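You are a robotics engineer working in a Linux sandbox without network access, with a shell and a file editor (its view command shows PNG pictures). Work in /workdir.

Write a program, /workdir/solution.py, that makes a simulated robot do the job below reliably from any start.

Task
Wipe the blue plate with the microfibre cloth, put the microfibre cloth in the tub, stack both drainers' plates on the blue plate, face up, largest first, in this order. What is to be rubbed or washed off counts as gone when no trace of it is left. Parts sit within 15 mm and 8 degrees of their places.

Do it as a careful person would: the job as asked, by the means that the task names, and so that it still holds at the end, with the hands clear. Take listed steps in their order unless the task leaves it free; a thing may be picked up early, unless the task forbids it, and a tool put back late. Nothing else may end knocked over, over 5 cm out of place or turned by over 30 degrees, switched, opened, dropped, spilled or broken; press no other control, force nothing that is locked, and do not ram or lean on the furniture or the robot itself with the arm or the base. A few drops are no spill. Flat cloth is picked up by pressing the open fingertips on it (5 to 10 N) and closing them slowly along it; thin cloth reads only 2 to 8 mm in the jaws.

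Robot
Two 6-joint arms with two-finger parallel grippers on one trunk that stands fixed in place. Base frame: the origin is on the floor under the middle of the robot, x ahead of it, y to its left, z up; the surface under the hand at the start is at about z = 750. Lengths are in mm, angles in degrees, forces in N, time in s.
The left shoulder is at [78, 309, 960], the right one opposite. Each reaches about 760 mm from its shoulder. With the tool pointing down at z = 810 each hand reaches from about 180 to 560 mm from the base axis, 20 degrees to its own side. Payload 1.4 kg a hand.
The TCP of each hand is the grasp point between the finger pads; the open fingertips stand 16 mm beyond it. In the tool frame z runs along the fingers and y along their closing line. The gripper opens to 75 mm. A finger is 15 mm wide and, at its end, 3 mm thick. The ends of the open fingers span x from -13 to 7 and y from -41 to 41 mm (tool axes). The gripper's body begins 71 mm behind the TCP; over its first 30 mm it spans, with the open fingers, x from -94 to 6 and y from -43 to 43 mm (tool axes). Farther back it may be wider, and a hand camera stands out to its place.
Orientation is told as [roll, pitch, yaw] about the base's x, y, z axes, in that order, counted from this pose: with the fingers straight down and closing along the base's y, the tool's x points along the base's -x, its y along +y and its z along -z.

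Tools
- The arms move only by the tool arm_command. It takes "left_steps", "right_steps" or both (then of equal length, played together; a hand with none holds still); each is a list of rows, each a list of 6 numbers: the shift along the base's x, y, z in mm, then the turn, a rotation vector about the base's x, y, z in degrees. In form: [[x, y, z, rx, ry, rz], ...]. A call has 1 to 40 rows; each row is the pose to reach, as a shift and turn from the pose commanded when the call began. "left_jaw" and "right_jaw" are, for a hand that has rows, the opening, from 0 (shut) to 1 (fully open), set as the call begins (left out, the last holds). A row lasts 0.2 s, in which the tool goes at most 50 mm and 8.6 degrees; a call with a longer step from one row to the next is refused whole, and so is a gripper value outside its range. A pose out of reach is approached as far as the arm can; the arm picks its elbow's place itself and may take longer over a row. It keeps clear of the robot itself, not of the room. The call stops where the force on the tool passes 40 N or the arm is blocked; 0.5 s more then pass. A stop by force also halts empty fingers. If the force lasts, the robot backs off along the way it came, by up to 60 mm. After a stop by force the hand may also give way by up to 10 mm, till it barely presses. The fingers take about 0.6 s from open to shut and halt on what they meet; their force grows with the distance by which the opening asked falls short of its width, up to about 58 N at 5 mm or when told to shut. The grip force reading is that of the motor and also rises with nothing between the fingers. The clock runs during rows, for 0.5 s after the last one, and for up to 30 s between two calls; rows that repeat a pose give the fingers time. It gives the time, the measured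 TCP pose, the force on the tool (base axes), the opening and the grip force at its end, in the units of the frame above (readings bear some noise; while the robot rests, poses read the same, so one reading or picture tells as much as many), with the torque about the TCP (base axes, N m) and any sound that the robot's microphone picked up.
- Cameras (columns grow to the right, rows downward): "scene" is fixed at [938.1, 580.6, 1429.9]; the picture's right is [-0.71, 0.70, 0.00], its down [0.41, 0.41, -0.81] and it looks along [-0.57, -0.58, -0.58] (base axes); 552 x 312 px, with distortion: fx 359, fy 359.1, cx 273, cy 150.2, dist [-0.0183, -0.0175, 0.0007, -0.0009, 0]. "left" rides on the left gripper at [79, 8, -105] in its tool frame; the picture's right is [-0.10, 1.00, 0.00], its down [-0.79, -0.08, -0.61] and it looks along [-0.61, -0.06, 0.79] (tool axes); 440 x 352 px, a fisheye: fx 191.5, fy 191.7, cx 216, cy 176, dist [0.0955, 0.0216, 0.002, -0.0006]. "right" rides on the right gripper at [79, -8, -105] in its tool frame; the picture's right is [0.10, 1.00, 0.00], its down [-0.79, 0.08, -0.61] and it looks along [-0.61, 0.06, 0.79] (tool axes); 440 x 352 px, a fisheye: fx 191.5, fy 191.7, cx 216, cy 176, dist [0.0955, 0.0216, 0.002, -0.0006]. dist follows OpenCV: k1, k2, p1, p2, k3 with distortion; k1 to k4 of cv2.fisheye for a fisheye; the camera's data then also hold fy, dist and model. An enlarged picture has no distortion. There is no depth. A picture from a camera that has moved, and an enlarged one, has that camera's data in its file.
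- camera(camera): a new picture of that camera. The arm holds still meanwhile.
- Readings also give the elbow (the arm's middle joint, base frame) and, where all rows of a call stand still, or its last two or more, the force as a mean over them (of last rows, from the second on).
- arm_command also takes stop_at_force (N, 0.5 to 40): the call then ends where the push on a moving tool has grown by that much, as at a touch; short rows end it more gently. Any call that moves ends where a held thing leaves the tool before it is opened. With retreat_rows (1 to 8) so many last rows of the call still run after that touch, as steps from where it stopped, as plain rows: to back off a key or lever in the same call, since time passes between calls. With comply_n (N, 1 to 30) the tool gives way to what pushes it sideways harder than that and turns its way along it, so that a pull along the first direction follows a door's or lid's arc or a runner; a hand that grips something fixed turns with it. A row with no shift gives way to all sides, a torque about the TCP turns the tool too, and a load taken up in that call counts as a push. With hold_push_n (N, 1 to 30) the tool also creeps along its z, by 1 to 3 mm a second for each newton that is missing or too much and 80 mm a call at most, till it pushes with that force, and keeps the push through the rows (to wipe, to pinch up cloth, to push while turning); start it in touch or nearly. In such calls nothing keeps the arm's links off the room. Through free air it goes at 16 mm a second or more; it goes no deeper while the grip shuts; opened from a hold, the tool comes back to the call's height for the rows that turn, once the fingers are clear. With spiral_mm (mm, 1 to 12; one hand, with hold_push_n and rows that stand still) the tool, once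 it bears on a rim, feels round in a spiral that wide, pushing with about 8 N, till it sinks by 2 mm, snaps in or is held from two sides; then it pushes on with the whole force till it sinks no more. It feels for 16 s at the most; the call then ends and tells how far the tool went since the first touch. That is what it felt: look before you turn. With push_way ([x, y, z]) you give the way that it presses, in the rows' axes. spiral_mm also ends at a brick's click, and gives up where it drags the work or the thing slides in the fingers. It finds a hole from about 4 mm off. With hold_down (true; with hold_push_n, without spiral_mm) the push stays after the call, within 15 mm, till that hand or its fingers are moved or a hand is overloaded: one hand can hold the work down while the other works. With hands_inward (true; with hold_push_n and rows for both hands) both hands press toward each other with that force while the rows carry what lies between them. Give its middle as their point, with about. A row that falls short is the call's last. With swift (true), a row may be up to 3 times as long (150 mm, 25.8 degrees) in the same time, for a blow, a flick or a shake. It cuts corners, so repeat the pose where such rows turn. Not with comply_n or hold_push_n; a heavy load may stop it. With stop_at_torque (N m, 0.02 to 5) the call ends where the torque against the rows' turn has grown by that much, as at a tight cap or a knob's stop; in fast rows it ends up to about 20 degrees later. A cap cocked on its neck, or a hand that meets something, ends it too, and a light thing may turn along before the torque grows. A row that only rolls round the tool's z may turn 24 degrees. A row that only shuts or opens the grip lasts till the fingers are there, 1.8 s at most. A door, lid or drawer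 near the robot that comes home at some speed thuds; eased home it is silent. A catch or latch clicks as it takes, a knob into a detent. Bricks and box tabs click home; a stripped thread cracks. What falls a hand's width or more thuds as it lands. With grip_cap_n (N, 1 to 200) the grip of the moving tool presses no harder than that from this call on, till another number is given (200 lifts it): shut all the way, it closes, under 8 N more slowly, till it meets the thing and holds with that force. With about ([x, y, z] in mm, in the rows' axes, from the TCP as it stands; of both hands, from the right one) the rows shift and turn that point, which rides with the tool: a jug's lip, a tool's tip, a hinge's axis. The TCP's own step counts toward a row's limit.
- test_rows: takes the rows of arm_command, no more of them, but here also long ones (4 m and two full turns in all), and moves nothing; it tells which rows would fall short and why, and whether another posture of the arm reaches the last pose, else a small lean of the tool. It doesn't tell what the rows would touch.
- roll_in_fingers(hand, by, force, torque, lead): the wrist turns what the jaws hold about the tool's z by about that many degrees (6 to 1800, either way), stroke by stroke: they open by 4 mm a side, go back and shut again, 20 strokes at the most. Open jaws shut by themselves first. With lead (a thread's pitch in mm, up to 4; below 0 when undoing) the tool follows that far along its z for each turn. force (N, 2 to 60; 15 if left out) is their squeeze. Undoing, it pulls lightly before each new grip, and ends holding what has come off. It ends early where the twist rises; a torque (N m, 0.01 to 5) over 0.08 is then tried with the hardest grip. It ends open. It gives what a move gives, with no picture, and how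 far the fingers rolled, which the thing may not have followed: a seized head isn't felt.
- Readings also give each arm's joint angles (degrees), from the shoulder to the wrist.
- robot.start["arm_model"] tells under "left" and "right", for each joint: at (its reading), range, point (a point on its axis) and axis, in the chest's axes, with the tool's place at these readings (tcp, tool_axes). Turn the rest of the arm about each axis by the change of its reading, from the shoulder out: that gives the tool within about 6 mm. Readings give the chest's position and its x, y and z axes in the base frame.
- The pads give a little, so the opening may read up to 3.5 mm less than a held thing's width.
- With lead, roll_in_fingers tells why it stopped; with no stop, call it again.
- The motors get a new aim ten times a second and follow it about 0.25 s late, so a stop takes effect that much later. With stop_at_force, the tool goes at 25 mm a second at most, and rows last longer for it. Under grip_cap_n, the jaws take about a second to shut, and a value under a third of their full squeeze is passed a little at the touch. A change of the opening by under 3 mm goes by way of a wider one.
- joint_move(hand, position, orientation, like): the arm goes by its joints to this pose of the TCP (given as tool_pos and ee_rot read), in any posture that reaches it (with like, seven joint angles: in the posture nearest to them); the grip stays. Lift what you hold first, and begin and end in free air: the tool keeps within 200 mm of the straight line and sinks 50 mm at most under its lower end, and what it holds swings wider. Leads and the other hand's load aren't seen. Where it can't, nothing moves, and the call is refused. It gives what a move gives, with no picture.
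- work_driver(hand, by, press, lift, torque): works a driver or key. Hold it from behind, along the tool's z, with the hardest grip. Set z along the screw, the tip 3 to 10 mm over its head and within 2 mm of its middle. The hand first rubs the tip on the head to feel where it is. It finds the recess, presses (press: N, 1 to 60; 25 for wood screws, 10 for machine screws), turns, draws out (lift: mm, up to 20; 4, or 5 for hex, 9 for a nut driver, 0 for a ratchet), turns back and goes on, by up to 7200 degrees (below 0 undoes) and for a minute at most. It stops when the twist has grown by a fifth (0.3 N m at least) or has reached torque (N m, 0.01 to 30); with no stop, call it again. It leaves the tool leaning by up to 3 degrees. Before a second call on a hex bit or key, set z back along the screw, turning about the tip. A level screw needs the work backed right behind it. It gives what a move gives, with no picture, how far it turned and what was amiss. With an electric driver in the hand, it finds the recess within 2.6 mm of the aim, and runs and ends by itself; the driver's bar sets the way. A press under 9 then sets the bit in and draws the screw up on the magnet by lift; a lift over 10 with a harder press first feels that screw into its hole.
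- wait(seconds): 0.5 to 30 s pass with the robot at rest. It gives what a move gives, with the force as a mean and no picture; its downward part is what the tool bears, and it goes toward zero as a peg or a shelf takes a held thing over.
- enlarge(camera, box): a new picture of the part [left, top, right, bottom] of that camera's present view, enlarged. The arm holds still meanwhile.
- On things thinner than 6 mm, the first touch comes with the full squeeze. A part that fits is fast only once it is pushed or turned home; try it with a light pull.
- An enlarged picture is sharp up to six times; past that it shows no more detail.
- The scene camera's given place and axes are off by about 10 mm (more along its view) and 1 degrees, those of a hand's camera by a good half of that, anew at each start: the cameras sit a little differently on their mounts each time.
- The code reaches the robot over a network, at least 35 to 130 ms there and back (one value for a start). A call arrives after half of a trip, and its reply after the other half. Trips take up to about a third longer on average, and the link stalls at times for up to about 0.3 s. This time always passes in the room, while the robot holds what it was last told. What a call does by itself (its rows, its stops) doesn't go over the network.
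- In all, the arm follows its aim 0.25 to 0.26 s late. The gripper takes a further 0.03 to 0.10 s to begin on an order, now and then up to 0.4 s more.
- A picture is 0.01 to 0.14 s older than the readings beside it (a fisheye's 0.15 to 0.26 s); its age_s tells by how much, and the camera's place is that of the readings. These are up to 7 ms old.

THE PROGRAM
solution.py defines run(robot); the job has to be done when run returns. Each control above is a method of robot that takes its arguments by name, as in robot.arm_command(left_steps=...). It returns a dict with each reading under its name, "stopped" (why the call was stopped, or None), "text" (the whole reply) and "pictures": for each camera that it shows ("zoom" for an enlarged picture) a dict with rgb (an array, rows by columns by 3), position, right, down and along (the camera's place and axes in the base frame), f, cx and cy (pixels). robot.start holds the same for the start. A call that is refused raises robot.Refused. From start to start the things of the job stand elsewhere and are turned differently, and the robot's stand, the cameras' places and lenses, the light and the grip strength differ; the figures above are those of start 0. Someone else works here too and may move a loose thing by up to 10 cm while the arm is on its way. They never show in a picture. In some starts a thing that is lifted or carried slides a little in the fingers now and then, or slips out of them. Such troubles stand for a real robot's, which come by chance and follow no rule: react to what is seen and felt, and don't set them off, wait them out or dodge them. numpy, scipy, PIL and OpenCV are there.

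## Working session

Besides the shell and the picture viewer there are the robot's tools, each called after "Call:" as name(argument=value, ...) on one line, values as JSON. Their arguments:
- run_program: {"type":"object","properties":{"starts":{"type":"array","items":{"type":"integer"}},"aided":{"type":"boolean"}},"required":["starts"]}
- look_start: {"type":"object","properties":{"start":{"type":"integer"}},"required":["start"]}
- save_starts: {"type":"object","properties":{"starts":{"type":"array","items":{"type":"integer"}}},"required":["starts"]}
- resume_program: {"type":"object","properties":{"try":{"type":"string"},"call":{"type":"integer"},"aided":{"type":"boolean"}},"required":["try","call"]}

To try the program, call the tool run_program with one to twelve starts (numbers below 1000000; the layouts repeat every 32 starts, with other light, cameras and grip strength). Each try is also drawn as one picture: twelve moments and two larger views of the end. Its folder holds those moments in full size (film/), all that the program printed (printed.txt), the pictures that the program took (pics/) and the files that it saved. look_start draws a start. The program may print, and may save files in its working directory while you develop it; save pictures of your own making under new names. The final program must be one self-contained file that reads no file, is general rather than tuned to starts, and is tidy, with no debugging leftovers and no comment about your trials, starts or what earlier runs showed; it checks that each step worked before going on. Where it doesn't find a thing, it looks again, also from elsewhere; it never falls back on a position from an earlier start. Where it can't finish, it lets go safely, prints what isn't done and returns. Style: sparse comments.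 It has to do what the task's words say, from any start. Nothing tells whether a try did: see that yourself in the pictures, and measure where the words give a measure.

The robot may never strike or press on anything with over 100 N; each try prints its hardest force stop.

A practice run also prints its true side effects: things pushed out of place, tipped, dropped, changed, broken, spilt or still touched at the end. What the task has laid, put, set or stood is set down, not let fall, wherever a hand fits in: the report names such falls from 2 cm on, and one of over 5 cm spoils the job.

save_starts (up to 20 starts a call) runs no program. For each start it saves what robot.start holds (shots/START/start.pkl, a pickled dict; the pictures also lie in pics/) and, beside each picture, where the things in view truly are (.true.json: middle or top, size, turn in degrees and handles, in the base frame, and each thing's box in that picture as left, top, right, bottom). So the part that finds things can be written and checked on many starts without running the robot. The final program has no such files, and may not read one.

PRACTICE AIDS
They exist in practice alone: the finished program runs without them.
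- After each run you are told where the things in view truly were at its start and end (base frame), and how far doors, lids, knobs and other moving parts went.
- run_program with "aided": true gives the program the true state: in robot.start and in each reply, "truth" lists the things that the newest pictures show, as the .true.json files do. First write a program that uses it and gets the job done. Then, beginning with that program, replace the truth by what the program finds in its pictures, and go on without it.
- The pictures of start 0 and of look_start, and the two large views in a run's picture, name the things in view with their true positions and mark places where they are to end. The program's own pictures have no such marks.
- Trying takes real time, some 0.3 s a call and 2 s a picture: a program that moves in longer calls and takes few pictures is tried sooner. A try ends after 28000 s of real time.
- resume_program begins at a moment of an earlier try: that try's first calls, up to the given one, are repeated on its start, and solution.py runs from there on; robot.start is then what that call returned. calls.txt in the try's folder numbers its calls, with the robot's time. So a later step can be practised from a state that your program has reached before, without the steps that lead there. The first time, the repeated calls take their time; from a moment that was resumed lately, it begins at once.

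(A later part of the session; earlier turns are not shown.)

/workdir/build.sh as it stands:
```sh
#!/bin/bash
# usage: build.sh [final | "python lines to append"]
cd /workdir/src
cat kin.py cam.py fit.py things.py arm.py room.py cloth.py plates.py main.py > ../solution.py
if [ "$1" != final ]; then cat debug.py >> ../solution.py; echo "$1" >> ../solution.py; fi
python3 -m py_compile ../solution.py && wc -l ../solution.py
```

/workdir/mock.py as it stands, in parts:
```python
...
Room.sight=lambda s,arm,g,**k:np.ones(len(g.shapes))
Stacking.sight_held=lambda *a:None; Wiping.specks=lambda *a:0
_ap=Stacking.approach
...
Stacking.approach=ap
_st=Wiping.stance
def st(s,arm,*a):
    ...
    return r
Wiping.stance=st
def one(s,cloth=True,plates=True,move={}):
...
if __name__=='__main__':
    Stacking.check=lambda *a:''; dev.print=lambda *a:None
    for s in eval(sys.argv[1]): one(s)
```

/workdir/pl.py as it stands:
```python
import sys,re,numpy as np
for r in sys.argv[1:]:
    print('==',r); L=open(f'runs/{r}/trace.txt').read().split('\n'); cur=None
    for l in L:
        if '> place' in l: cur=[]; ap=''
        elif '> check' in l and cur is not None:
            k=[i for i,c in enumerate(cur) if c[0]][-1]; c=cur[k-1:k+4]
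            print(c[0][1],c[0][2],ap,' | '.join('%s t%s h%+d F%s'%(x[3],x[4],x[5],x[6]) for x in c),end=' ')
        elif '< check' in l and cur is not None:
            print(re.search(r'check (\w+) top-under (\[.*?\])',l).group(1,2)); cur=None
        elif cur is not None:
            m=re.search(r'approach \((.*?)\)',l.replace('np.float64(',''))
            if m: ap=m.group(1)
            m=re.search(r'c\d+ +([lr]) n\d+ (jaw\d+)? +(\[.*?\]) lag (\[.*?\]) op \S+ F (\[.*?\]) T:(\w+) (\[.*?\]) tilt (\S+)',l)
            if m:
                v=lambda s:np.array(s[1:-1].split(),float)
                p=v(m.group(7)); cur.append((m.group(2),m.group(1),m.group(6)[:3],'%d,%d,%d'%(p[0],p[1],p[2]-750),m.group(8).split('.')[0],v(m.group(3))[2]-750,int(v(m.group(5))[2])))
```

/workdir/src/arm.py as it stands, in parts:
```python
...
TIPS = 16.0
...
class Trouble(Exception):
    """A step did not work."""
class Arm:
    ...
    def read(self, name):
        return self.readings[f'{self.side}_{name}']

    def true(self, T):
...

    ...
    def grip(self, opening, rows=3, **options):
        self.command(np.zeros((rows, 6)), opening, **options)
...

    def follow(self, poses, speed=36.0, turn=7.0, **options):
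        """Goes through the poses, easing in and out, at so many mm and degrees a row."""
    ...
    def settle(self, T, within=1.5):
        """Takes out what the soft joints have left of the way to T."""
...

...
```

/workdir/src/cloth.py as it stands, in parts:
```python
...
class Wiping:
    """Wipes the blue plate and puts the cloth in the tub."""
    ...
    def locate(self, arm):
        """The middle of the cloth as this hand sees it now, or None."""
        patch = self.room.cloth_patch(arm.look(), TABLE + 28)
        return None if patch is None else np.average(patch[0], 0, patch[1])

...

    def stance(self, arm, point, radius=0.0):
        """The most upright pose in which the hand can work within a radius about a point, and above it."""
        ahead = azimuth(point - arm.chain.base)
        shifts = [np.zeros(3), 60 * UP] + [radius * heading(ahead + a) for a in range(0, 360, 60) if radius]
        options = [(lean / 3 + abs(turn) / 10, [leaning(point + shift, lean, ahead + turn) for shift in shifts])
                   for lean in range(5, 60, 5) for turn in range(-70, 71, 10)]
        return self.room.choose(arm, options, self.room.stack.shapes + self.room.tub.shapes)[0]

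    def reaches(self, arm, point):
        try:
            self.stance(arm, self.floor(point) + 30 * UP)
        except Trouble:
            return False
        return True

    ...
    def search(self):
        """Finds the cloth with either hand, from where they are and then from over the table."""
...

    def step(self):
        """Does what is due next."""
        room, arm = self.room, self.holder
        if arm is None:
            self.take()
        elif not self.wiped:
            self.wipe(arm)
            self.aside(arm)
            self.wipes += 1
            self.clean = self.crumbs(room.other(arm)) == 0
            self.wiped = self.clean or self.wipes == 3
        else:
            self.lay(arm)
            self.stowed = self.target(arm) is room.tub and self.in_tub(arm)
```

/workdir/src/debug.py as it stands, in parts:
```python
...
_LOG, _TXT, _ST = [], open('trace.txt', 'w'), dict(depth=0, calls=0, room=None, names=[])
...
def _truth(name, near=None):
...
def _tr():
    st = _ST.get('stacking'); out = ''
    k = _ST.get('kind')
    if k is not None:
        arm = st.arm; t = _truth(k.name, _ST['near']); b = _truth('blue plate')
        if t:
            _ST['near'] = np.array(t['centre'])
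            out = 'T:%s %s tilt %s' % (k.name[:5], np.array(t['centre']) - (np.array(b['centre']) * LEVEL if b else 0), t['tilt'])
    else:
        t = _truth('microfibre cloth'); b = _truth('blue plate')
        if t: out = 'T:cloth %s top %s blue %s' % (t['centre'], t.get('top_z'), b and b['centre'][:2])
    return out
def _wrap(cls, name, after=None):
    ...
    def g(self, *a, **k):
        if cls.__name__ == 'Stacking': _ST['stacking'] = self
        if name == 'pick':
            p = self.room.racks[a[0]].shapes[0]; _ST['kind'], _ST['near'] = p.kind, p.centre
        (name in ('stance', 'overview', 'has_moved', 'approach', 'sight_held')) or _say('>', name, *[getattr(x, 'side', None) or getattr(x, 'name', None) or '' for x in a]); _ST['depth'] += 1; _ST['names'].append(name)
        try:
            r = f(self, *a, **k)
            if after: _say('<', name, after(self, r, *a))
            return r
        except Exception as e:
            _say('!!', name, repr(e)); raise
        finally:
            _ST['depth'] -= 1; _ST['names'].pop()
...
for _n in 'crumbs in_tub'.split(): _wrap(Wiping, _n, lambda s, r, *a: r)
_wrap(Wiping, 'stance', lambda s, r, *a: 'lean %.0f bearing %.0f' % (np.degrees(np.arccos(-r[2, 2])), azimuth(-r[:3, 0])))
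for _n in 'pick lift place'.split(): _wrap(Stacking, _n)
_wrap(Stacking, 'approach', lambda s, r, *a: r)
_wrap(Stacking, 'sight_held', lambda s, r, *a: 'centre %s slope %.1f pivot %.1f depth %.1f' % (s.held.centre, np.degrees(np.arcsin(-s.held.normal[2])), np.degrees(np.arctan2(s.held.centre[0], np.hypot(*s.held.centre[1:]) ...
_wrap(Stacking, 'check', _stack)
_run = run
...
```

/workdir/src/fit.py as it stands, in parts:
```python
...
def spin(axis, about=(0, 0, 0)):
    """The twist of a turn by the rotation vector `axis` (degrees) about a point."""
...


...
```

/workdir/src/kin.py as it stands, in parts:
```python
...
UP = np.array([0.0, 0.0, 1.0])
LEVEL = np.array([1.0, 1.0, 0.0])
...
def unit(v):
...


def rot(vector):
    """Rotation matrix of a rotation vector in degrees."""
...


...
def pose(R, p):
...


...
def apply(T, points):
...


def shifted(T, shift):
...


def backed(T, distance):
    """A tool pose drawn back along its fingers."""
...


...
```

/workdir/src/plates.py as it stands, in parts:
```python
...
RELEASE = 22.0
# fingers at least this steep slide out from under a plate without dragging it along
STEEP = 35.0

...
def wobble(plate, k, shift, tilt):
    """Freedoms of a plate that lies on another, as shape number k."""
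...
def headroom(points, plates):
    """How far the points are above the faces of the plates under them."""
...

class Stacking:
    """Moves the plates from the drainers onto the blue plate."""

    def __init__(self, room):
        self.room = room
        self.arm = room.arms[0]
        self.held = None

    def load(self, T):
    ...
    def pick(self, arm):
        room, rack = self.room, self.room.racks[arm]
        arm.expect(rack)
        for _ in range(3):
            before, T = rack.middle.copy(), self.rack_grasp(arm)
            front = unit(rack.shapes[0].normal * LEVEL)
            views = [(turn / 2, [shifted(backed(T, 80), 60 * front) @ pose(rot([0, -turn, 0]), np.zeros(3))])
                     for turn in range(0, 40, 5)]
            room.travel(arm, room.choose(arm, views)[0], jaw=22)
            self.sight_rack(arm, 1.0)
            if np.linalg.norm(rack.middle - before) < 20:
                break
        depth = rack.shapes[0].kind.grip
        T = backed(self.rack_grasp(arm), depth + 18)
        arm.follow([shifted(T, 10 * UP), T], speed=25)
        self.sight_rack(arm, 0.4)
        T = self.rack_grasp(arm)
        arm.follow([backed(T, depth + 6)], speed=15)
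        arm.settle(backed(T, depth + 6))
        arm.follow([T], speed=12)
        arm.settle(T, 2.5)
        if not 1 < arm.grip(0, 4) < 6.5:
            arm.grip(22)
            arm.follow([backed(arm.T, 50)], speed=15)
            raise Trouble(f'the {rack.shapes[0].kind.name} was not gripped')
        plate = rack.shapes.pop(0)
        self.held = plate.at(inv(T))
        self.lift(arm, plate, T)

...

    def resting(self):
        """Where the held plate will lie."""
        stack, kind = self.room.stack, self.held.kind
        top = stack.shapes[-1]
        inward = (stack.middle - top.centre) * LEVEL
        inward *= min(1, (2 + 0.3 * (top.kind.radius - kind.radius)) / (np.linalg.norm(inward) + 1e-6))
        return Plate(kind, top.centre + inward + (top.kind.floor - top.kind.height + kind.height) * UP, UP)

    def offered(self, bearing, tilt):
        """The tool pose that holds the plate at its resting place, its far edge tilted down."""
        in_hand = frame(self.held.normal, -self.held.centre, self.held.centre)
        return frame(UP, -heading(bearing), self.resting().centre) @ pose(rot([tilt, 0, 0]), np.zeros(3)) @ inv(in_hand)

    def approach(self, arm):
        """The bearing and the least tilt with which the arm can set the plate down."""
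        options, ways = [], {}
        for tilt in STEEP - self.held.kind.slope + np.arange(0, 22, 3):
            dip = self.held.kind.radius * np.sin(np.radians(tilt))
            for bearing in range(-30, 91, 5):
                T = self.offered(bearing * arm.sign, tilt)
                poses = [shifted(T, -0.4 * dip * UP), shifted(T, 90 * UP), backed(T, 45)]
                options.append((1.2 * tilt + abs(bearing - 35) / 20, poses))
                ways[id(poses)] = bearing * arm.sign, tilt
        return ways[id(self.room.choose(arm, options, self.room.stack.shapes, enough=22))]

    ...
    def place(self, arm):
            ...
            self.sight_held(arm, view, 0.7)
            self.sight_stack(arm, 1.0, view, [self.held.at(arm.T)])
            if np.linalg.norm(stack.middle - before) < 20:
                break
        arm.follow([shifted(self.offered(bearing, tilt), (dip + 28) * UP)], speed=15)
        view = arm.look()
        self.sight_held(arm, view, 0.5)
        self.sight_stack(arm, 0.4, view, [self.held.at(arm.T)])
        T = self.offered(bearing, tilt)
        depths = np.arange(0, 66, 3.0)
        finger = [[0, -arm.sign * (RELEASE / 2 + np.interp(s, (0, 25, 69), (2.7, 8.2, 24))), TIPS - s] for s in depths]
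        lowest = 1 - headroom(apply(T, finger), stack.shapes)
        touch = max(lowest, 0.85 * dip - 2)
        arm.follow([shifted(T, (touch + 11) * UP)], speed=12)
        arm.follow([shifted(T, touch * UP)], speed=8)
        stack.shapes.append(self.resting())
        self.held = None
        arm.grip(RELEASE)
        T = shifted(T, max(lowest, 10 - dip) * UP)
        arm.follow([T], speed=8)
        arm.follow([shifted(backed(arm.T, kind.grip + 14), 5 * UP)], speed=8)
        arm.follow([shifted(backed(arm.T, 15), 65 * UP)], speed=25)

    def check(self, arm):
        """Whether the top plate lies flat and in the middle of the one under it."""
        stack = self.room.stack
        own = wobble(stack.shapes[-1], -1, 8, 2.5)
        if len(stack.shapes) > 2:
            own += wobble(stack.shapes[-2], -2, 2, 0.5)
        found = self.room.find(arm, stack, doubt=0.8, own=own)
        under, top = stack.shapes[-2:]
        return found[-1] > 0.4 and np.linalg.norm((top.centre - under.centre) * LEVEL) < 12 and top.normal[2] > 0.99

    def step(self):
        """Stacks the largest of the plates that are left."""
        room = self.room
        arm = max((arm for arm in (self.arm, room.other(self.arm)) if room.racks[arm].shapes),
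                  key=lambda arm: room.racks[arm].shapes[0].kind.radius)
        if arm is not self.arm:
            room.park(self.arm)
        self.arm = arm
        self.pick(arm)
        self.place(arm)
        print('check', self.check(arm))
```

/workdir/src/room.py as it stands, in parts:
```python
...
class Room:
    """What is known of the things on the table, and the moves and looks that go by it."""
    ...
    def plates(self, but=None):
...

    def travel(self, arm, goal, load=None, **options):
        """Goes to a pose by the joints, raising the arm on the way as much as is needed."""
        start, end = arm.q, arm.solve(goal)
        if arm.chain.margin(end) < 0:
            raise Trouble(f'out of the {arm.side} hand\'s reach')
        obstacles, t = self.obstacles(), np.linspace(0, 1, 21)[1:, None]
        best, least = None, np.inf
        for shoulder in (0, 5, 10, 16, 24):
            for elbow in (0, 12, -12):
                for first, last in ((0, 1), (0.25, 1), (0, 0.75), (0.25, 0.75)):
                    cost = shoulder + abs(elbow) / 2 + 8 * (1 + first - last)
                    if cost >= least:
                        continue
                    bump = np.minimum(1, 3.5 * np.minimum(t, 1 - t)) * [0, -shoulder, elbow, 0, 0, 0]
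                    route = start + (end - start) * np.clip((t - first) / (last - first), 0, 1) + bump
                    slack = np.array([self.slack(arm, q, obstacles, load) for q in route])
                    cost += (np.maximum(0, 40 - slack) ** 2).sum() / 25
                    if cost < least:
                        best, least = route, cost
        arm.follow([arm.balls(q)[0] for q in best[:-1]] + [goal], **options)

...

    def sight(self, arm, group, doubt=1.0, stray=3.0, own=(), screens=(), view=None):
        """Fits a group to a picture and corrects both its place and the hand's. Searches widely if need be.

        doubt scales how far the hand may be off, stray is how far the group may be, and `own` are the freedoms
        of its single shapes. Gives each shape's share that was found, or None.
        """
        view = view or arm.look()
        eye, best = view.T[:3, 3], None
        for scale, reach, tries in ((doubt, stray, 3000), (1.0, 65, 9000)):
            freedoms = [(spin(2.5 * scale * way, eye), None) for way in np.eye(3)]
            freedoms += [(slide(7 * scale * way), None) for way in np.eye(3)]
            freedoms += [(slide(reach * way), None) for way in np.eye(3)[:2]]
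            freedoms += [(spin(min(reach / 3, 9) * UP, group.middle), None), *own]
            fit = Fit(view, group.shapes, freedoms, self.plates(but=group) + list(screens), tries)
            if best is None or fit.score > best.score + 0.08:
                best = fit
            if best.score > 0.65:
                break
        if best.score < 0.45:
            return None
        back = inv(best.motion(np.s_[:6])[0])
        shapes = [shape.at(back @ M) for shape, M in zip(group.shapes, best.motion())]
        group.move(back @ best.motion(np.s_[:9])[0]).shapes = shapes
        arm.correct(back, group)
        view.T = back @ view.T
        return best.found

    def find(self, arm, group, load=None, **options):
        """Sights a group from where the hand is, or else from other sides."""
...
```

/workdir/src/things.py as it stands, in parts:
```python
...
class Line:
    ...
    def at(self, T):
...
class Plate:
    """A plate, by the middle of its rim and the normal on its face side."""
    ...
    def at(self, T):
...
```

```bash
cd /workdir && sed -i 's/            k=\[i for i,c in enumerate(cur) if c\[0\]\]\[-1\]; c=cur\[k-1:k+4\]/            if not [c for c in cur if c[0]]: continue\n            k=[i for i,c in enumerate(cur) if c[0]][-1]; c=cur[k-1:k+4]/' pl.py; python3 pl.py 014_start37 014_start40 014_start35 014_start36 | grep -v "t70"; awk '/> place right/{n++} n==1' runs/014_start34/trace.txt | head -24 | cut -c1-190
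```

```text
== 014_start37
l ena -35, 18.5 -6,5,51 t18 h+89 F3 | -6,5,46 t18 h+93 F1 | -1,1,25 t3 h+47 F2 | -2,2,22 t0 h+75 F-4 | -2,2,22 t0 h+144 F-4 ('True', '[-1.7  1.4  6.5]')
r ena 35, 18.5 -5,-3,59 t19 h+98 F4 | -5,-4,55 t17 h+100 F1 | 0,1,33 t4 h+55 F2 | -2,2,22 t0 h+81 F-4 | -2,2,22 t0 h+154 F-5 ('False', '[-13.9  -5.1   5.3]')
r sna 35, 10.0 -13,-6,45 t11 h+67 F3 | -14,-7,47 t7 h+72 F2 | -11,-6,49 t3 h+59 F3 | -22,-17,41 t10 h+79 F-3 | -23,-17,40 t10 h+142 F-4 ('True', '[10.9 -0.5  3.4]')
l sna -35, 10.0 -7,7,60 t9 h+78 F-1 | -8,8,54 t8 h+78 F2 | -8,8,54 t4 h+72 F3 | -13,11,53 t5 h+96 F-5 | -13,11,53 t5 h+164 F-4 ('True', '[3.6 5.3 6.7]')
('True', '[ 6.  -7.5  3.1]')
('True', '[ 1.1 -3.8  7.3]')
r sam 35, 7.0 -5,6,70 t12 h+83 F2 | -5,5,68 t7 h+83 F2 | -5,5,68 t7 h+85 F3 | -5,5,68 t7 h+101 F-3 | -5,5,68 t7 h+169 F-5 ('True', '[5.4 2.4 4.9]')
l sam -35, 7.0 -1,7,80 t11 h+92 F2 | -2,8,75 t7 h+92 F2 | -2,7,74 t8 h+93 F0 | -7,11,74 t6 h+110 F-3 | -7,11,74 t6 h+177 F-5 ('True', '[0.6 6.  6.1]')
== 014_start40
l ena -30, 18.5 -6,4,50 t18 h+89 F1 | -7,4,43 t16 h+89 F0 | 2,-1,26 t4 h+50 F2 | 1,0,22 t0 h+78 F-3 | 1,0,22 t0 h+148 F-3 ('True', '[ 1.9 -0.1  7.2]')
r ena 35, 18.5 -7,0,58 t19 h+97 F2 | -8,1,55 t17 h+99 F0 | -1,5,35 t5 h+58 F5 | -2,0,28 t0 h+85 F-5 | -2,0,28 t0 h+157 F-6 ('True', '[-2.9  0.4  6.1]')
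r sna 35, 10.0 -7,-2,45 t12 h+66 F2 | -6,-3,42 t10 h+69 F2 | -6,-2,36 t5 h+57 F2 | -10,-4,33 t1 h+81 F-7 | -10,-4,33 t1 h+149 F-4 ('True', '[-8.  -4.3  1.3]')
l sna -35, 10.0 -14,-3,57 t10 h+80 F3 | -16,-1,53 t8 h+81 F2 | -14,-2,48 t5 h+71 F3 | -15,0,45 t1 h+93 F-6 | -15,0,45 t1 h+160 F-4 ('True', '[-2.6  0.3  6.7]')
('True', '[3.3 0.7 0.1]')
('True', '[-7.  -4.7  4.6]')
r sam 35, 7.0 -18,-1,66 t9 h+79 F-1 | -19,-2,66 t3 h+80 F2 | -18,-2,65 t4 h+81 F3 | -18,-1,64 t6 h+95 F-4 | -18,-1,64 t6 h+164 F-4 ('True', '[8.8 3.7 6.4]')
l sam -35, 7.0 -11,1,73 t7 h+87 F2 | -12,2,71 t4 h+89 F2 | -12,2,71 t4 h+89 F1 | -22,7,70 t6 h+104 F-3 | -22,7,70 t6 h+172 F-6 ('True', '[-2.7  6.6  6.5]')
== 014_start35
l ena -35, 18.5 -5,5,51 t18 h+90 F2 | -5,5,45 t18 h+93 F0 | -1,2,24 t2 h+45 F3 | -2,2,22 t0 h+73 F-5 | -2,2,22 t0 h+147 F-4 ('True', '[-1.3  1.7  6.7]')
r ena 35, 18.5 -5,-1,58 t19 h+98 F2 | -5,-2,54 t17 h+100 F2 | 1,4,34 t3 h+57 F2 | -2,1,28 t0 h+84 F-5 | -2,1,28 t0 h+155 F-3 ('True', '[-2.6 -1.2  6.3]')
r sna 35, 10.0 -8,-1,45 t11 h+68 F1 | -10,-3,40 t9 h+68 F3 | -7,-1,36 t5 h+58 F5 | -13,-6,41 t12 h+85 F-5 | -20,-12,36 t4 h+156 F-3 ('False', '[-11.8 -10.5   1.1]')
l sna -35, 10.0 -16,-3,58 t10 h+82 F2 | -16,-2,52 t8 h+82 F1 | -13,-3,49 t5 h+74 F4 | -18,-1,47 t3 h+98 F-3 | -18,-1,47 t3 h+165 F-4 ('True', '[-1.2  1.2  6.8]')
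('True', '[2.1 0.2 1.5]')
('True', '[-1.   2.4  5.3]')
r sam 35, 7.0 -16,3,65 t8 h+80 F3 | -17,3,63 t3 h+80 F2 | -17,3,63 t3 h+81 F1 | -17,3,63 t3 h+101 F-6 | -17,3,63 t3 h+169 F-3 ('True', '[3.8 1.1 3.7]')
l sam -35, 7.0 -16,4,75 t7 h+89 F2 | -16,4,70 t5 h+91 F2 | -16,4,70 t5 h+91 F2 | -24,10,69 t3 h+104 F-3 | -24,10,69 t3 h+171 F-3 ('True', '[-6.2  5.3  6.1]')
== 014_start36
l ena -35, 18.5 -4,5,48 t18 h+87 F2 | -3,4,45 t17 h+93 F0 | 1,0,24 t2 h+43 F4 | 0,1,22 t0 h+72 F-3 | 0,1,22 t0 h+142 F-5 ('True', '[0.9 0.7 7.3]')
r ena 35, 18.5 -5,-1,58 t18 h+95 F2 | -7,-3,53 t16 h+96 F1 | 1,2,34 t4 h+57 F3 | 0,1,22 t0 h+81 F-7 | 0,1,22 t0 h+155 F-5 ('True', '[-2.8 -1.2  6.1]')
r sna 35, 10.0 -7,-2,47 t11 h+66 F3 | -7,-3,41 t9 h+68 F1 | -6,-2,35 t4 h+53 F3 | -12,-6,34 t1 h+78 F-4 | -12,-6,34 t1 h+148 F-4 ('True', '[-8.5 -5.4  1.5]')
l sna -35, 10.0 -17,0,56 t10 h+77 F5 | -19,2,51 t8 h+78 F2 | -16,0,48 t4 h+69 F3 | -17,1,46 t1 h+95 F-4 | -17,1,46 t1 h+162 F-4 ('True', '[-2.5  2.1  6.1]')
('True', '[ 4.2 -0.8  1.1]')
('True', '[-2.5 -0.7  5.8]')
r sam 35, 7.0 -17,-1,65 t8 h+78 F3 | -18,-2,62 t2 h+79 F2 | -18,-2,62 t2 h+79 F2 | -18,-3,62 t2 h+95 F-4 | -18,-3,62 t2 h+164 F-4 ('True', '[ 6.1 -0.   4.8]')
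l sam -35, 7.0 -16,0,74 t7 h+87 F2 | -16,1,69 t4 h+88 F2 | -16,0,69 t4 h+88 F2 | -25,5,68 t2 h+102 F-6 | -25,5,68 t2 h+170 F-4 ('True', '[-6.2  5.6  5.7]')
  52.9 c40  > place right
  52.9 c41    fit#18 place/sight_held 0.80 [0.9] x [-0.3  0.1 -0.  -0.   0.  -0. ] 
  52.9 c41    < sight_held centre [ 1.1 32.  91.9] slope 17.9 pivot 0.6 depth 23.8
  52.9 c41    < approach (35, np.float64(18.5))
  57.9 c42   r n21   [360. -54. 912.] lag [ 5.  6. 12.] op 2.8 F [3. 2. 1.] T:ename [-15. -22. 870.] tilt 23 
  57.9 c43    fit#19 place/sight_held 0.83 [0.9] x [-0.  -0.1  0.2  0.1 -0.  -0.2] 
  57.9 c43    < sight_held centre [-0.4 31.9 92. ] slope 17.9 pivot -0.2 depth 23.7
  57.9 c43   fit#20 place 0.79 [0.8 0.8] x [ 0.3  0.1  0.4  0.8  0.5 -0.4  0.3  0.2  0. ] 
  59.7 c44   r n4   [367. -47. 888.] lag [-2. -0. -6.] op 2.8 F [-1.  1.  3.] T:ename [ -3.  -4. 850.] tilt 18 
  59.7 c45    fit#21 place/sight_held 0.82 [0.9] x [-0.  -0.   0.1  0.  -0.  -0.1] 
  59.7 c45    < sight_held centre [-0.7 31.8 92. ] slope 17.9 pivot -0.4 depth 23.7
  59.7 c45   fit#22 place 0.85 [0.9 0.9] x [ 0.2 -0.1 -0.1  0.5  0.1 -0.1  0.2  0.  -0. ] 
  61.4 c46   r n4   [366. -48. 857.] lag [ 0. -0.  1.] op 2.8 F [-2.  0.  2.] T:ename [ -4.  -3. 818.] tilt 19 
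  62.5 c47   r n3   [366. -47. 848.] lag [-1. -0. -1.] op 2.8 F [0. 1. 2.] T:ename [ -3.  -3. 809.] tilt 19 
  63.9 c48   r n3 jaw22  [366. -47. 848.] lag [0. 0. 0.] op 22.0 F [-1.  0.  0.] T:ename [ -4.  -4. 804.] tilt 17 
  65.9 c49   r n7   [370. -44. 811.] lag [-4. -4. -9.] op 22.0 F [-0.  1.  3.] T:ename [  5.   3. 786.] tilt 5 
  67.9 c50   r n7   [345. -61. 835.] lag [-1. -1.  3.] op 21.8 F [ 2.  3. -9.] T:ename [  3.  -1. 772.] tilt 0 
  69.2 c51   r n4   [336. -69. 911.] lag [-1.  1. -3.] op 21.8 F [ 0.  1. -5.] T:ename [  3.  -1. 772.] tilt 0 
  69.2 c51  > check right
  69.2 c52   fit#23 check 0.68 [0.7 0.8 0.7] x [ 0.1  0.3 -0.3  0.7 -0.   0.   0.4 -0.   0. ] 
  69.2 c52   < check True top-under [-4.7 -2.9  5.2] n [1.3 0.6] top z 790.9 T:ename [  3.  -1. 772.] tilt 0
  69.2 c52  > pick right
  72.6 c53   r n12 jaw22  [ 297. -300.  986.] lag [-0. -5.  1.] op 21.8 F [-0.  2. -2.] T:snack [-110. -361.  833.] tilt 70 
  72.6 c54   fit#24 pick 0.81 [0.9 0.8 0.8] x [-1.1  0.2 -0.2 -0.1 -0.1  0.2 -0.1 -0.1 -0. ] 
```

```bash
cd /workdir && grep -h "< sight_held" runs/014_*/trace.txt | awk '{p=$(NF-2); d=$NF; print int(p+100.5)-100}' | sort -n | uniq -c | tr '\n' ';'; echo; grep -h "WIDE\|!!\|thud\|sound\|heard" runs/014_*/trace.txt | cut -c1-150 | head -20; python3 -c "
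import json;print(json.load(open('shots/2/pics/000_scene.true.json'))['things'][3])"
```

```text
      9 -3;     13 -2;     56 -1;     84 0;     32 1;     17 2;      3 3;      2 6;
  46.8 c37   fit#17 pick 0.59 [0.7 0.5 0.5 0.7] x [-0.3  0.1 -0.   0.   0.  -0.4  0.1  0.  -0.1] WIDE
 112.8 c85   fit#34 pick 0.63 [0.8 0.7 0.4 0.6] x [ 0.3  0.1  0.  -0.   0.  -0.1 -0.   0.   0. ] WIDE
 143.4 c106  fit#43 pick 0.65 [0.8 0.7 0.4] x [ 0.2  0.   0.  -0.   0.  -0.  -0.   0.   0. ] WIDE
  43.0 c33   fit#17 pick 0.63 [0.7 0.3 0.6 0.8] x [-0.1 -0.1  0.   0.   0.  -0.1  0.   0.1 -0. ] WIDE
  86.9 c64   fit#29 place 0.49 [0.5 0.5 0.5] x [ 0.4  0.2  0.  -0.  -0.  -0.  -0.1 -0.   0.1] WIDE
  89.0 c66   fit#32 place 0.41 [0.4 0.6 0.4] x [ 0.  -0.3 -0.   0.  -0.   0.3  0.1 -0.2 -0.1] WIDE
  93.2 c68   fit#34 place 0.58 [0.7 0.8 0.5] x [-0.2 -0.6 -0.1 -0.  -0.   0.3 -0.1 -0.1 -0.2] WIDE
 105.2 c75   fit#36 check 0.57 [0.7 0.2 0.6 0.5] x [-0.1  0.4  0.   0.   0.   0.   0.1  0.1  0.1] WIDE
 128.4 c91   fit#42 place 0.56 [0.9 0.7 0.5 0.3] x [-0.7  0.1 -0.1 -0.   0.   0.8 -0.1  0.  -0.5] WIDE
 130.8 c93   fit#45 place 0.49 [0.8 0.3 0.6 0.1] x [-0.5 -0.1 -0.  -0.   0.   0.5 -0.   0.  -0.1] WIDE
 220.0 c158  fit#70 place 0.66 [0.4 0.  0.4 0.4 0.8 0.8 0.8] x [-0.3  0.6 -0.   0.   0.   0.7  0.   0.  -0.1] WIDE
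  10.8 c10   fit#8 pick 0.66 [0.8 0.7 0.6 0.5 0.7] x [ 0.   0.3  0.  -0.  -0.  -0.  -0.1 -0.2  0.1] WIDE
  44.0 c32   fit#17 pick 0.66 [0.8 0.7 0.7 0.5] x [ 0.9 -0.6  0.  -0.  -0.   0.5 -0.1 -0.1  0.1] WIDE
  46.6 c34   fit#19 pick 0.53 [0.7 0.3 0.5 0.6] x [-0.2  0.1 -0.   0.   0.   0.   0.   0.  -0. ] WIDE
  80.0 c58   fit#28 pick 0.59 [0.7 0.7 0.4] x [ 0.  -0.2 -0.  -0.  -0.  -0.2 -0.   0.  -0. ] WIDE
 109.8 c79   fit#37 pick 0.66 [0.8 0.7 0.4 0.7] x [-0.1  0.2 -0.   0.  -0.  -0.2  0.  -0.  -0. ] WIDE
 140.2 c100  fit#46 pick 0.62 [0.8 0.7 0.4] x [-0.2  0.1 -0.   0.  -0.  -0.   0.  -0.  -0. ] WIDE
  26.5 c20   fit#12 place 0.47 [0.5] x [ 0.5  0.3  0.   0.1  0.  -0.6  0.5  0.1 -0. ] WIDE
  28.3 c22   fit#15 place 0.79 [0.9] x [-0.3 -0.3 -0.  -0.   0.   0.8 -0.1  0.  -0. ] WIDE
  45.1 c34   fit#19 pick 0.57 [0.7 0.4 0.6 0.7] x [-0.4  0.  -0.   0.   0.  -0.3  0.   0.  -0.1] WIDE
{'name': 'enamel plate', 'centre': [380.0, 412.0, 848.0], 'size': [211.0, 211.0, 28.0], 'yaw': -67.0, 'tilt': 70, 'foot_top_z': [730.0, 967.0], 'box': [329, 233, 394, 280]}
```

```bash
cd /workdir && python3 - <<'EOF'
p='src/plates.py'; s=open(p).read()
s=s.replace("# fingers at least this steep slide out from under a plate without dragging it along\nSTEEP = 35.0","# how steeply the fingers point down as they offer a plate, and as they slip out from under it without dragging it\nPITCH, STEEP = 35.0, 56.0")
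s=s.replace("for tilt in STEEP - self.held.kind.slope","for tilt in PITCH - self.held.kind.slope")
s=s.replace("poses = [shifted(T, -0.4 * dip * UP), shifted(T, 90 * UP), backed(T, 45)]","poses = [shifted(T, -0.4 * dip * UP), shifted(T, 90 * UP), backed(steepened(arm, T), 30)]")
s=s.replace('''class Stacking:''','''def lower_finger(arm, T):
    """Points along the outside of the finger under a plate, once it has opened, from its tip on."""
    runs = np.arange(0, 66, 3.0)
    sides = -arm.sign * (RELEASE / 2 + np.interp(runs, (0, 25, 69), (2.7, 8.2, 24)))
    return apply(T, np.column_stack([0 * runs, sides, TIPS - runs]))


def steepened(arm, T):
    R = T[:3, :3] @ rot([arm.sign * max(0, STEEP - np.degrees(np.arcsin(-T[2, 2]))), 0, 0])
    return pose(R, lower_finger(arm, T)[0] - lower_finger(arm, pose(R, np.zeros(3)))[0])


class Stacking:''')
a=s.index("    def resting(self):"); b=s.index("    def offered(")
s=s[:a]+'''    def seat(self, kind, under):
        """Where a plate belongs on another: in its middle, but drawn toward the middle of the whole stack."""
        inward = (self.room.stack.middle - under.centre) * LEVEL
        inward *= min(1, (2 + 0.3 * (under.kind.radius - kind.radius)) / (np.linalg.norm(inward) + 1e-6))
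        return Plate(kind, under.centre + inward + (under.kind.floor - under.kind.height + kind.height) * UP, UP)

    def resting(self):
        return self.seat(self.held.kind, self.room.stack.shapes[-1])

'''+s[b:]
a=s.index("        T = self.offered(bearing, tilt)\n        depths"); b=s.index("    def step(self):")
s=s[:a]+'''        T = self.offered(bearing, tilt)
        T = shifted(T, max(1 - headroom(lower_finger(arm, T), stack.shapes), 0.85 * dip - 2) * UP)
        arm.follow([shifted(T, 11 * UP)], speed=12)
        arm.follow([T], speed=8)
        self.release(arm, T)

    def release(self, arm, T):
        """With the plate's far edge resting, lets its near edge down on the lower finger and slips out from under it."""
        stack = self.room.stack
        T, back, path, rise = steepened(arm, T), -unit(T[:3, 2] * LEVEL), [], -np.inf
        for run in (3, 11, 19, 27, 35):
            rise = max(rise + 2, 2 - headroom(lower_finger(arm, shifted(T, run * back)), stack.shapes))
            path.append(shifted(T, run * back + rise * UP))
        stack.shapes.append(self.resting())
        self.held = None
        arm.grip(RELEASE, 2)
        arm.follow(path, speed=8, turn=4)
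        arm.follow([shifted(backed(arm.T, 15), 55 * UP)], speed=25)

    def misfit(self, arm):
        """The way from where the top plate lies to where it belongs."""
        stack = self.room.stack
        own = wobble(stack.shapes[-1], -1, 7, 2)
        if len(stack.shapes) > 2:
            own += wobble(stack.shapes[-2], -2, 1.5, 0.4)
        if self.room.find(arm, stack, doubt=0.8, own=own, good=0.8)[-1] < 0.4:
            raise Trouble(f'the {stack.shapes[-1].kind.name} is not on the stack')
        under, top = stack.shapes[-2:]
        return (self.seat(top.kind, under).centre - top.centre) * LEVEL

    def nudge(self, arm):
        """Sets the shut fingertips in the top plate's well and slides the plate home."""
        room = self.room
        for height in (45, -12):
            way = self.misfit(arm)
            top = room.stack.shapes[-1]
            point = top.centre - (top.kind.height - top.kind.floor) * top.normal + 0.2 * top.kind.radius * unit(way)
            T = room.stance(arm, point + TIPS * UP, 15)
            T = backed(pose(T[:3, :3], point), TIPS)
            if height > 0:
                room.travel(arm, shifted(T, height * UP), jaw=0)
        arm.follow([shifted(T, 8 * UP)], speed=12)
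        arm.settle(shifted(T, 8 * UP), 2.5)
        goal = arm.T[:3, 3] + way
        arm.follow([shifted(arm.T, -22 * UP)], speed=8)
        for _ in range(3):
            way = (goal - arm.T[:3, 3]) * LEVEL
            if np.linalg.norm(way) > 2:
                arm.follow([shifted(arm.T, way)], speed=6)
        arm.follow([shifted(arm.T, 70 * UP)], speed=20)

'''+s[b:]
s=s.replace("        print('check', self.check(arm))\n","""        for _ in range(3):
            if np.linalg.norm(self.misfit(arm)) < 7:
                break
            self.nudge(arm)
""")
open(p,'w').write(s)

p='src/cloth.py'; s=open(p).read()
a=s.index("    def stance("); b=s.index("    def reaches(")
st=s[a:b]; s=s[:a]+s[b:]
s=s.replace("self.stance(","self.room.stance(")
open(p,'w').write(s)
p='src/room.py'; s=open(p).read()
s=s.replace("    def travel(",st.replace("self.room.","self.")+"    def travel(")
s=s.replace("own=(), screens=(), view=None):","own=(), screens=(), view=None, good=0.65):")
s=s.replace("for scale, reach, tries in ((doubt, stray, 3000), (1.0, 65, 9000)):","for scale, reach, loose, tries in ((doubt, stray, 1, 3000), (1.0, stray, 2.5, 9000), (1.0, 65, 1, 9000)):")
s=s.replace("freedoms += [(spin(min(reach / 3, 9) * UP, group.middle), None), *own]","freedoms += [(spin(min(reach / 3, 9) * UP, group.middle), None)]\n            freedoms += [(loose * twist, which) for twist, which in own]")
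s=s.replace("best.score + 0.08:","best.score + 0.05:").replace("if best.score > 0.65:","if best.score > good:")
open(p,'w').write(s)

p='src/debug.py'; s=open(p).read()
s=s.replace("_wrap(Wiping, 'stance'","_wrap(Room, 'stance'").replace("_wrap(Stacking, 'check', _stack)","_wrap(Stacking, 'misfit', _stack)").replace("'pick lift place'","'pick lift place release nudge'")
s=s.replace("        arm = st.arm; t = _truth(k.name, _ST['near']); b = _truth('blue plate')\n","""        arm = st.arm; b = _truth('blue plate')
        if st.held is not None: _ST['near'] = st.held.at(arm.T).centre
        elif 'pick' not in _ST['names']: _ST['near'] = st.room.stack.middle + 200 * UP
        t = _truth(k.name, _ST['near'])
""")
s=s.replace("if name == 'pick':","if name == 'pick' and a:")
open(p,'w').write(s)
s=open('pl.py').read()
s=s.replace("elif '> check' in l and cur is not None:","elif '> misfit' in l and cur is not None:").replace("c=cur[k-1:k+4]","c=cur[k-1:k+3]").replace("elif '< check' in l and cur is not None:\n            print(re.search(r'check (\\w+) top-under (\\[.*?\\])',l).group(1,2)); cur=None","elif '< misfit' in l:\n            print('' if cur else '     nudge',*re.search(r'misfit (\\[.*?\\]) top-under (\\[.*?\\])',l).group(1,2),'' if cur else l[l.find('T:'):]); cur=None")
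open('pl.py','w').write(s)
s=open('mock.py').read()
s=s.replace("Stacking.check=lambda *a:''","Stacking.misfit=lambda *a:np.zeros(3)").replace("_st=Wiping.stance","_st=Room.stance").replace("Wiping.stance=st","Room.stance=st").replace("Wiping.specks=lambda *a:0","Wiping.crumbs=lambda *a:0; Room.overview=lambda *a:None; Wiping.in_tub=lambda *a:True")
open('mock.py','w').write(s)
EOF
timeout 550 python3 mock.py "[0,2,9,16,24,30]" | cut -c1-330
```

```text
0 [490. -40.] t291 cpu4 rtake25/3 rwipe20/31 rlay10/31 ltake20/-40 llay35/30 len35/18 ren35/18 rsn35/10 lsn35/10 lsn35/10 lca35/12 rca35/12 rsa35/7 lsa35/7 []
2 [440.  10.] t291 cpu4 rtake15/9 rwipe20/39 rlay5/39 ltake5/-39 llay15/15 len35/18 ren35/18 rsn35/10 lsn35/10 lsn35/10 lca35/12 rca35/12 rsa35/7 lsa35/7 []
9 [490.  60.] t291 cpu4 rtake35/-17 rwipe35/40 rlay25/40 ltake10/-31 llay25/10 len35/18 ren35/18 rsn35/10 lsn35/10 lsn35/10 lca35/12 rca35/12 rsa35/7 lsa35/7 []
16 [490. -90.] t292 cpu5 rtake25/-12 rwipe15/26 rlay5/26 ltake30/-44 llay50/45 len30/18 ren35/18 rsn35/10 lsn35/10 lsn35/10 lca35/12 rca35/12 rsa35/7 lsa35/7 []
24 [440.  60.] t289 cpu4 rtake20/-6 rwipe25/43 rlay15/43 ltake5/-34 llay15/10 len35/18 ren35/18 rsn35/10 lsn35/10 lsn35/10 lca35/12 rca35/12 rsa35/7 lsa35/7 []
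30 [440. -90.] t289 cpu4 rtake15/-2 rwipe5/29 rlay5/29 ltake20/-47 llay20/24 len30/18 ren35/18 rsn35/10 lsn35/10 lsn35/10 lca35/12 rca35/12 rsa35/7 lsa35/7 []
```

```bash
cd /workdir && ./build.sh "CLOTH, PLATES = False, True
_off = Stacking.offered
def _o2(self, bearing, tilt):
    n = len(self.room.stack.shapes); seed = int(abs(self.room.robot.start['left_tool_pos'][0]))
    return shifted(_off(self, bearing, tilt), (16 if (n + seed) % 2 else 0) * heading(seed * 37 + n * 100))
Stacking.offered = _o2"
```

```text
1347 ../solution.py
```

Call:
run_program(starts=[34,37,9,16], aided=true)

```text
start 34: the program ran to its end; ended at 358 s after 267 calls; force stops 0; side effects: none; picture: runs/015_start34/film.png
truly, at the start (base frame, mm): microfibre cloth middle [577.0, -221.0, 767.0], its own corners [[468.0, -188.0, 756.0], [576.0, -224.0, 753.0], [626.0, -263.0, 753.0], [579.0, -225.0, 791.0]], 31% lying open; blue plate middle [440.0, 10.0, 765.0], turned -90.0 degrees; cloth tub top [585.0, 250.0, 754.0], turned -90.0 degrees; enamel plate middle [380.0, 412.0, 848.0], turned -67.0 degrees; enamel plate middle [325.0, -402.0, 848.0], turned 112.0 degrees; snack plate middle [379.0, 360.0, 833.0], turned -67.0 degrees; snack plate middle [378.0, 316.0, 833.0], turned -67.0 degrees; snack plate middle [330.0, -350.0, 833.0], turned 115.0 degrees; cake plate middle [376.0, 265.0, 819.0], turned -67.0 degrees; cake plate middle [331.0, -299.0, 819.0], turned 112.0 degrees; sambal dish middle [375.0, 215.0, 803.0], turned -67.0 degrees; sambal dish middle [334.0, -249.0, 803.0], turned 111.0 degrees; plate drainer middle [377.0, 308.0, 828.0], turned -92.0 degrees; plate drainer middle [331.0, -298.0, 828.0], turned 87.0 degrees
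truly, at the end (base frame, mm): microfibre cloth middle [577.0, -221.0, 767.0], its own corners [[468.0, -188.0, 756.0], [576.0, -224.0, 753.0], [626.0, -263.0, 753.0], [579.0, -225.0, 791.0]], 31% lying open; blue plate middle [440.0, 10.0, 765.0], turned -90.0 degrees; cloth tub top [585.0, 250.0, 754.0], turned -90.0 degrees; enamel plate middle [438.0, 11.0, 772.0], turned -40.0 degrees; enamel plate middle [439.0, 9.0, 778.0], turned 60.0 degrees; snack plate middle [442.0, 10.0, 788.0], turned -42.0 degrees; snack plate middle [443.0, 13.0, 794.0], turned -39.0 degrees; snack plate middle [441.0, 7.0, 782.0], turned 60.0 degrees; cake plate middle [445.0, 4.0, 798.0], turned -34.0 degrees; cake plate middle [442.0, 6.0, 805.0], turned 58.0 degrees; sambal dish middle [437.0, 8.0, 817.0], turned -37.0 degrees; sambal dish middle [435.0, 10.0, 811.0], turned 52.0 degrees; plate drainer middle [331.0, -299.0, 828.0], turned 87.0 degrees; plate drainer middle [379.0, 311.0, 828.0], turned -91.0 degrees; tub middle [585.0, 250.0, 772.0], turned -90.0 degrees; hanging loop middle [617.0, -289.0, 753.0]

start 37: the program ran to its end; ended at 393 s after 287 calls; force stops 0; side effects: none; picture: runs/015_start37/film.png
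truly, at the start (base frame, mm): microfibre cloth middle [627.0, -271.0, 767.0], its own corners [[518.0, -238.0, 756.0], [626.0, -274.0, 753.0], [676.0, -313.0, 753.0], [629.0, -275.0, 791.0]], 31% lying open; blue plate middle [490.0, -40.0, 765.0], turned -90.0 degrees; cloth tub top [635.0, 200.0, 754.0], turned -90.0 degrees; enamel plate middle [446.0, 364.0, 848.0], turned -66.0 degrees; enamel plate middle [400.0, -441.0, 848.0], turned 105.0 degrees; snack plate middle [445.0, 312.0, 833.0], turned -66.0 degrees; snack plate middle [444.0, 268.0, 833.0], turned -66.0 degrees; snack plate middle [409.0, -390.0, 833.0], turned 105.0 degrees; cake plate middle [443.0, 217.0, 819.0], turned -66.0 degrees; cake plate middle [418.0, -339.0, 819.0], turned 105.0 degrees; sambal dish middle [442.0, 167.0, 803.0], turned -67.0 degrees; sambal dish middle [426.0, -290.0, 803.0], turned 105.0 degrees; checked towel middle [394.0, -648.0, 777.0], its own corners [[384.0, -630.0, 751.0], [414.0, -743.0, 773.0], [366.0, -654.0, 800.0], [413.0, -518.0, 751.0]], 17% lying open; plate drainer middle [418.0, -339.0, 828.0], turned 80.0 degrees; plate drainer middle [444.0, 261.0, 828.0], turned -91.0 degrees
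truly, at the end (base frame, mm): microfibre cloth middle [627.0, -271.0, 767.0], its own corners [[518.0, -238.0, 756.0], [626.0, -274.0, 753.0], [676.0, -313.0, 753.0], [629.0, -275.0, 791.0]], 31% lying open; blue plate middle [490.0, -40.0, 765.0], turned -90.0 degrees; cloth tub top [635.0, 200.0, 754.0], turned -90.0 degrees; enamel plate middle [490.0, -38.0, 772.0], turned -42.0 degrees; enamel plate middle [489.0, -35.0, 778.0], turned 52.0 degrees; snack plate middle [483.0, -38.0, 788.0], turned -43.0 degrees; snack plate middle [486.0, -41.0, 794.0], turned -40.0 degrees; snack plate middle [484.0, -36.0, 782.0], turned 52.0 degrees; cake plate middle [491.0, -41.0, 798.0], turned -39.0 degrees; cake plate middle [488.0, -41.0, 805.0], turned 44.0 degrees; sambal dish middle [487.0, -40.0, 817.0], turned -39.0 degrees; sambal dish middle [488.0, -37.0, 811.0], turned 49.0 degrees; plate drainer middle [420.0, -342.0, 828.0], turned 78.0 degrees; plate drainer middle [445.0, 264.0, 828.0], turned -91.0 degrees; tub middle [635.0, 200.0, 772.0], turned -90.0 degrees

start 9: the program ran to its end; ended at 379 s after 264 calls; force stops 0; side effects: none; picture: runs/015_start9/film.png
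truly, at the start (base frame, mm): microfibre cloth middle [627.0, -171.0, 767.0], its own corners [[518.0, -138.0, 756.0], [626.0, -174.0, 753.0], [676.0, -213.0, 753.0], [629.0, -175.0, 791.0]], 31% lying open; blue plate middle [490.0, 60.0, 765.0], turned -90.0 degrees; cloth tub top [635.0, 300.0, 754.0], turned -90.0 degrees; enamel plate middle [396.0, 466.0, 848.0], turned -64.0 degrees; enamel plate middle [427.0, -346.0, 848.0], turned 109.0 degrees; snack plate middle [397.0, 414.0, 833.0], turned -64.0 degrees; snack plate middle [397.0, 370.0, 833.0], turned -64.0 degrees; snack plate middle [433.0, -295.0, 833.0], turned 109.0 degrees; cake plate middle [398.0, 318.0, 819.0], turned -64.0 degrees; cake plate middle [438.0, -244.0, 819.0], turned 109.0 degrees; sambal dish middle [398.0, 268.0, 803.0], turned -65.0 degrees; sambal dish middle [443.0, -194.0, 803.0], turned 109.0 degrees; checked towel middle [394.0, -548.0, 777.0], its own corners [[384.0, -530.0, 751.0], [414.0, -643.0, 773.0], [366.0, -554.0, 800.0], [413.0, -418.0, 751.0]], 17% lying open; plate drainer middle [397.0, 362.0, 828.0], turned -89.0 degrees; plate drainer middle [438.0, -243.0, 828.0], turned 84.0 degrees
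truly, at the end (base frame, mm): microfibre cloth middle [627.0, -171.0, 767.0], its own corners [[524.0, -141.0, 752.0], [626.0, -174.0, 753.0], [676.0, -213.0, 752.0], [629.0, -175.0, 791.0]], 31% lying open; blue plate middle [490.0, 60.0, 765.0], turned -90.0 degrees; cloth tub top [635.0, 300.0, 754.0], turned -90.0 degrees; enamel plate middle [493.0, 56.0, 772.0], turned -43.0 degrees; enamel plate middle [493.0, 56.0, 778.0], turned 52.0 degrees; snack plate middle [490.0, 55.0, 788.0], turned -44.0 degrees; snack plate middle [491.0, 56.0, 794.0], turned -47.0 degrees; snack plate middle [493.0, 55.0, 782.0], turned 58.0 degrees; cake plate middle [483.0, 52.0, 798.0], turned -39.0 degrees; cake plate middle [480.0, 53.0, 805.0], turned 56.0 degrees; sambal dish middle [494.0, 56.0, 817.0], turned -39.0 degrees; sambal dish middle [491.0, 58.0, 811.0], turned 53.0 degrees; plate drainer middle [398.0, 366.0, 828.0], turned -89.0 degrees; plate drainer middle [441.0, -248.0, 828.0], turned 82.0 degrees; checked towel middle [394.0, -548.0, 777.0], its own corners [[384.0, -530.0, 751.0], [414.0, -643.0, 773.0], [366.0, -554.0, 800.0], [413.0, -418.0, 751.0]], 17% lying open; tub middle [635.0, 300.0, 772.0], turned -90.0 degrees

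start 16: the program ran to its end; ended at 406 s after 303 calls; force stops 0; side effects: none; picture: runs/015_start16/film.png
truly, at the start (base frame, mm): microfibre cloth middle [627.0, -321.0, 767.0], its own corners [[518.0, -288.0, 756.0], [626.0, -324.0, 753.0], [676.0, -363.0, 753.0], [629.0, -325.0, 791.0]], 31% lying open; blue plate middle [490.0, -90.0, 765.0], turned -90.0 degrees; cloth tub top [635.0, 150.0, 754.0], turned -90.0 degrees; enamel plate middle [440.0, 313.0, 848.0], turned -65.0 degrees; enamel plate middle [428.0, -502.0, 848.0], turned 120.0 degrees; snack plate middle [440.0, 261.0, 833.0], turned -65.0 degrees; snack plate middle [440.0, 217.0, 833.0], turned -65.0 degrees; snack plate middle [423.0, -450.0, 833.0], turned 120.0 degrees; cake plate middle [440.0, 166.0, 819.0], turned -65.0 degrees; cake plate middle [419.0, -399.0, 819.0], turned 120.0 degrees; sambal dish middle [440.0, 116.0, 803.0], turned -65.0 degrees; sambal dish middle [414.0, -349.0, 803.0], turned 120.0 degrees; plate drainer middle [419.0, -398.0, 828.0], turned 95.0 degrees; plate drainer middle [440.0, 209.0, 828.0], turned -90.0 degrees; hanging loop middle [667.0, -389.0, 753.0]
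truly, at the end (base frame, mm): microfibre cloth middle [627.0, -321.0, 767.0], its own corners [[518.0, -288.0, 756.0], [626.0, -324.0, 753.0], [676.0, -363.0, 753.0], [629.0, -325.0, 791.0]], 31% lying open; blue plate middle [490.0, -90.0, 765.0], turned -90.0 degrees; cloth tub top [635.0, 150.0, 754.0], turned -90.0 degrees; enamel plate middle [490.0, -89.0, 772.0], turned -41.0 degrees; enamel plate middle [488.0, -87.0, 778.0], turned 64.0 degrees; snack plate middle [482.0, -87.0, 788.0], turned -45.0 degrees; snack plate middle [481.0, -90.0, 794.0], turned -44.0 degrees; snack plate middle [484.0, -89.0, 782.0], turned 60.0 degrees; cake plate middle [483.0, -93.0, 798.0], turned -36.0 degrees; cake plate middle [481.0, -96.0, 805.0], turned 61.0 degrees; sambal dish middle [486.0, -94.0, 817.0], turned -39.0 degrees; sambal dish middle [486.0, -94.0, 811.0], turned 48.0 degrees; plate drainer middle [441.0, 212.0, 828.0], turned -89.0 degrees; plate drainer middle [419.0, -402.0, 828.0], turned 95.0 degrees
```

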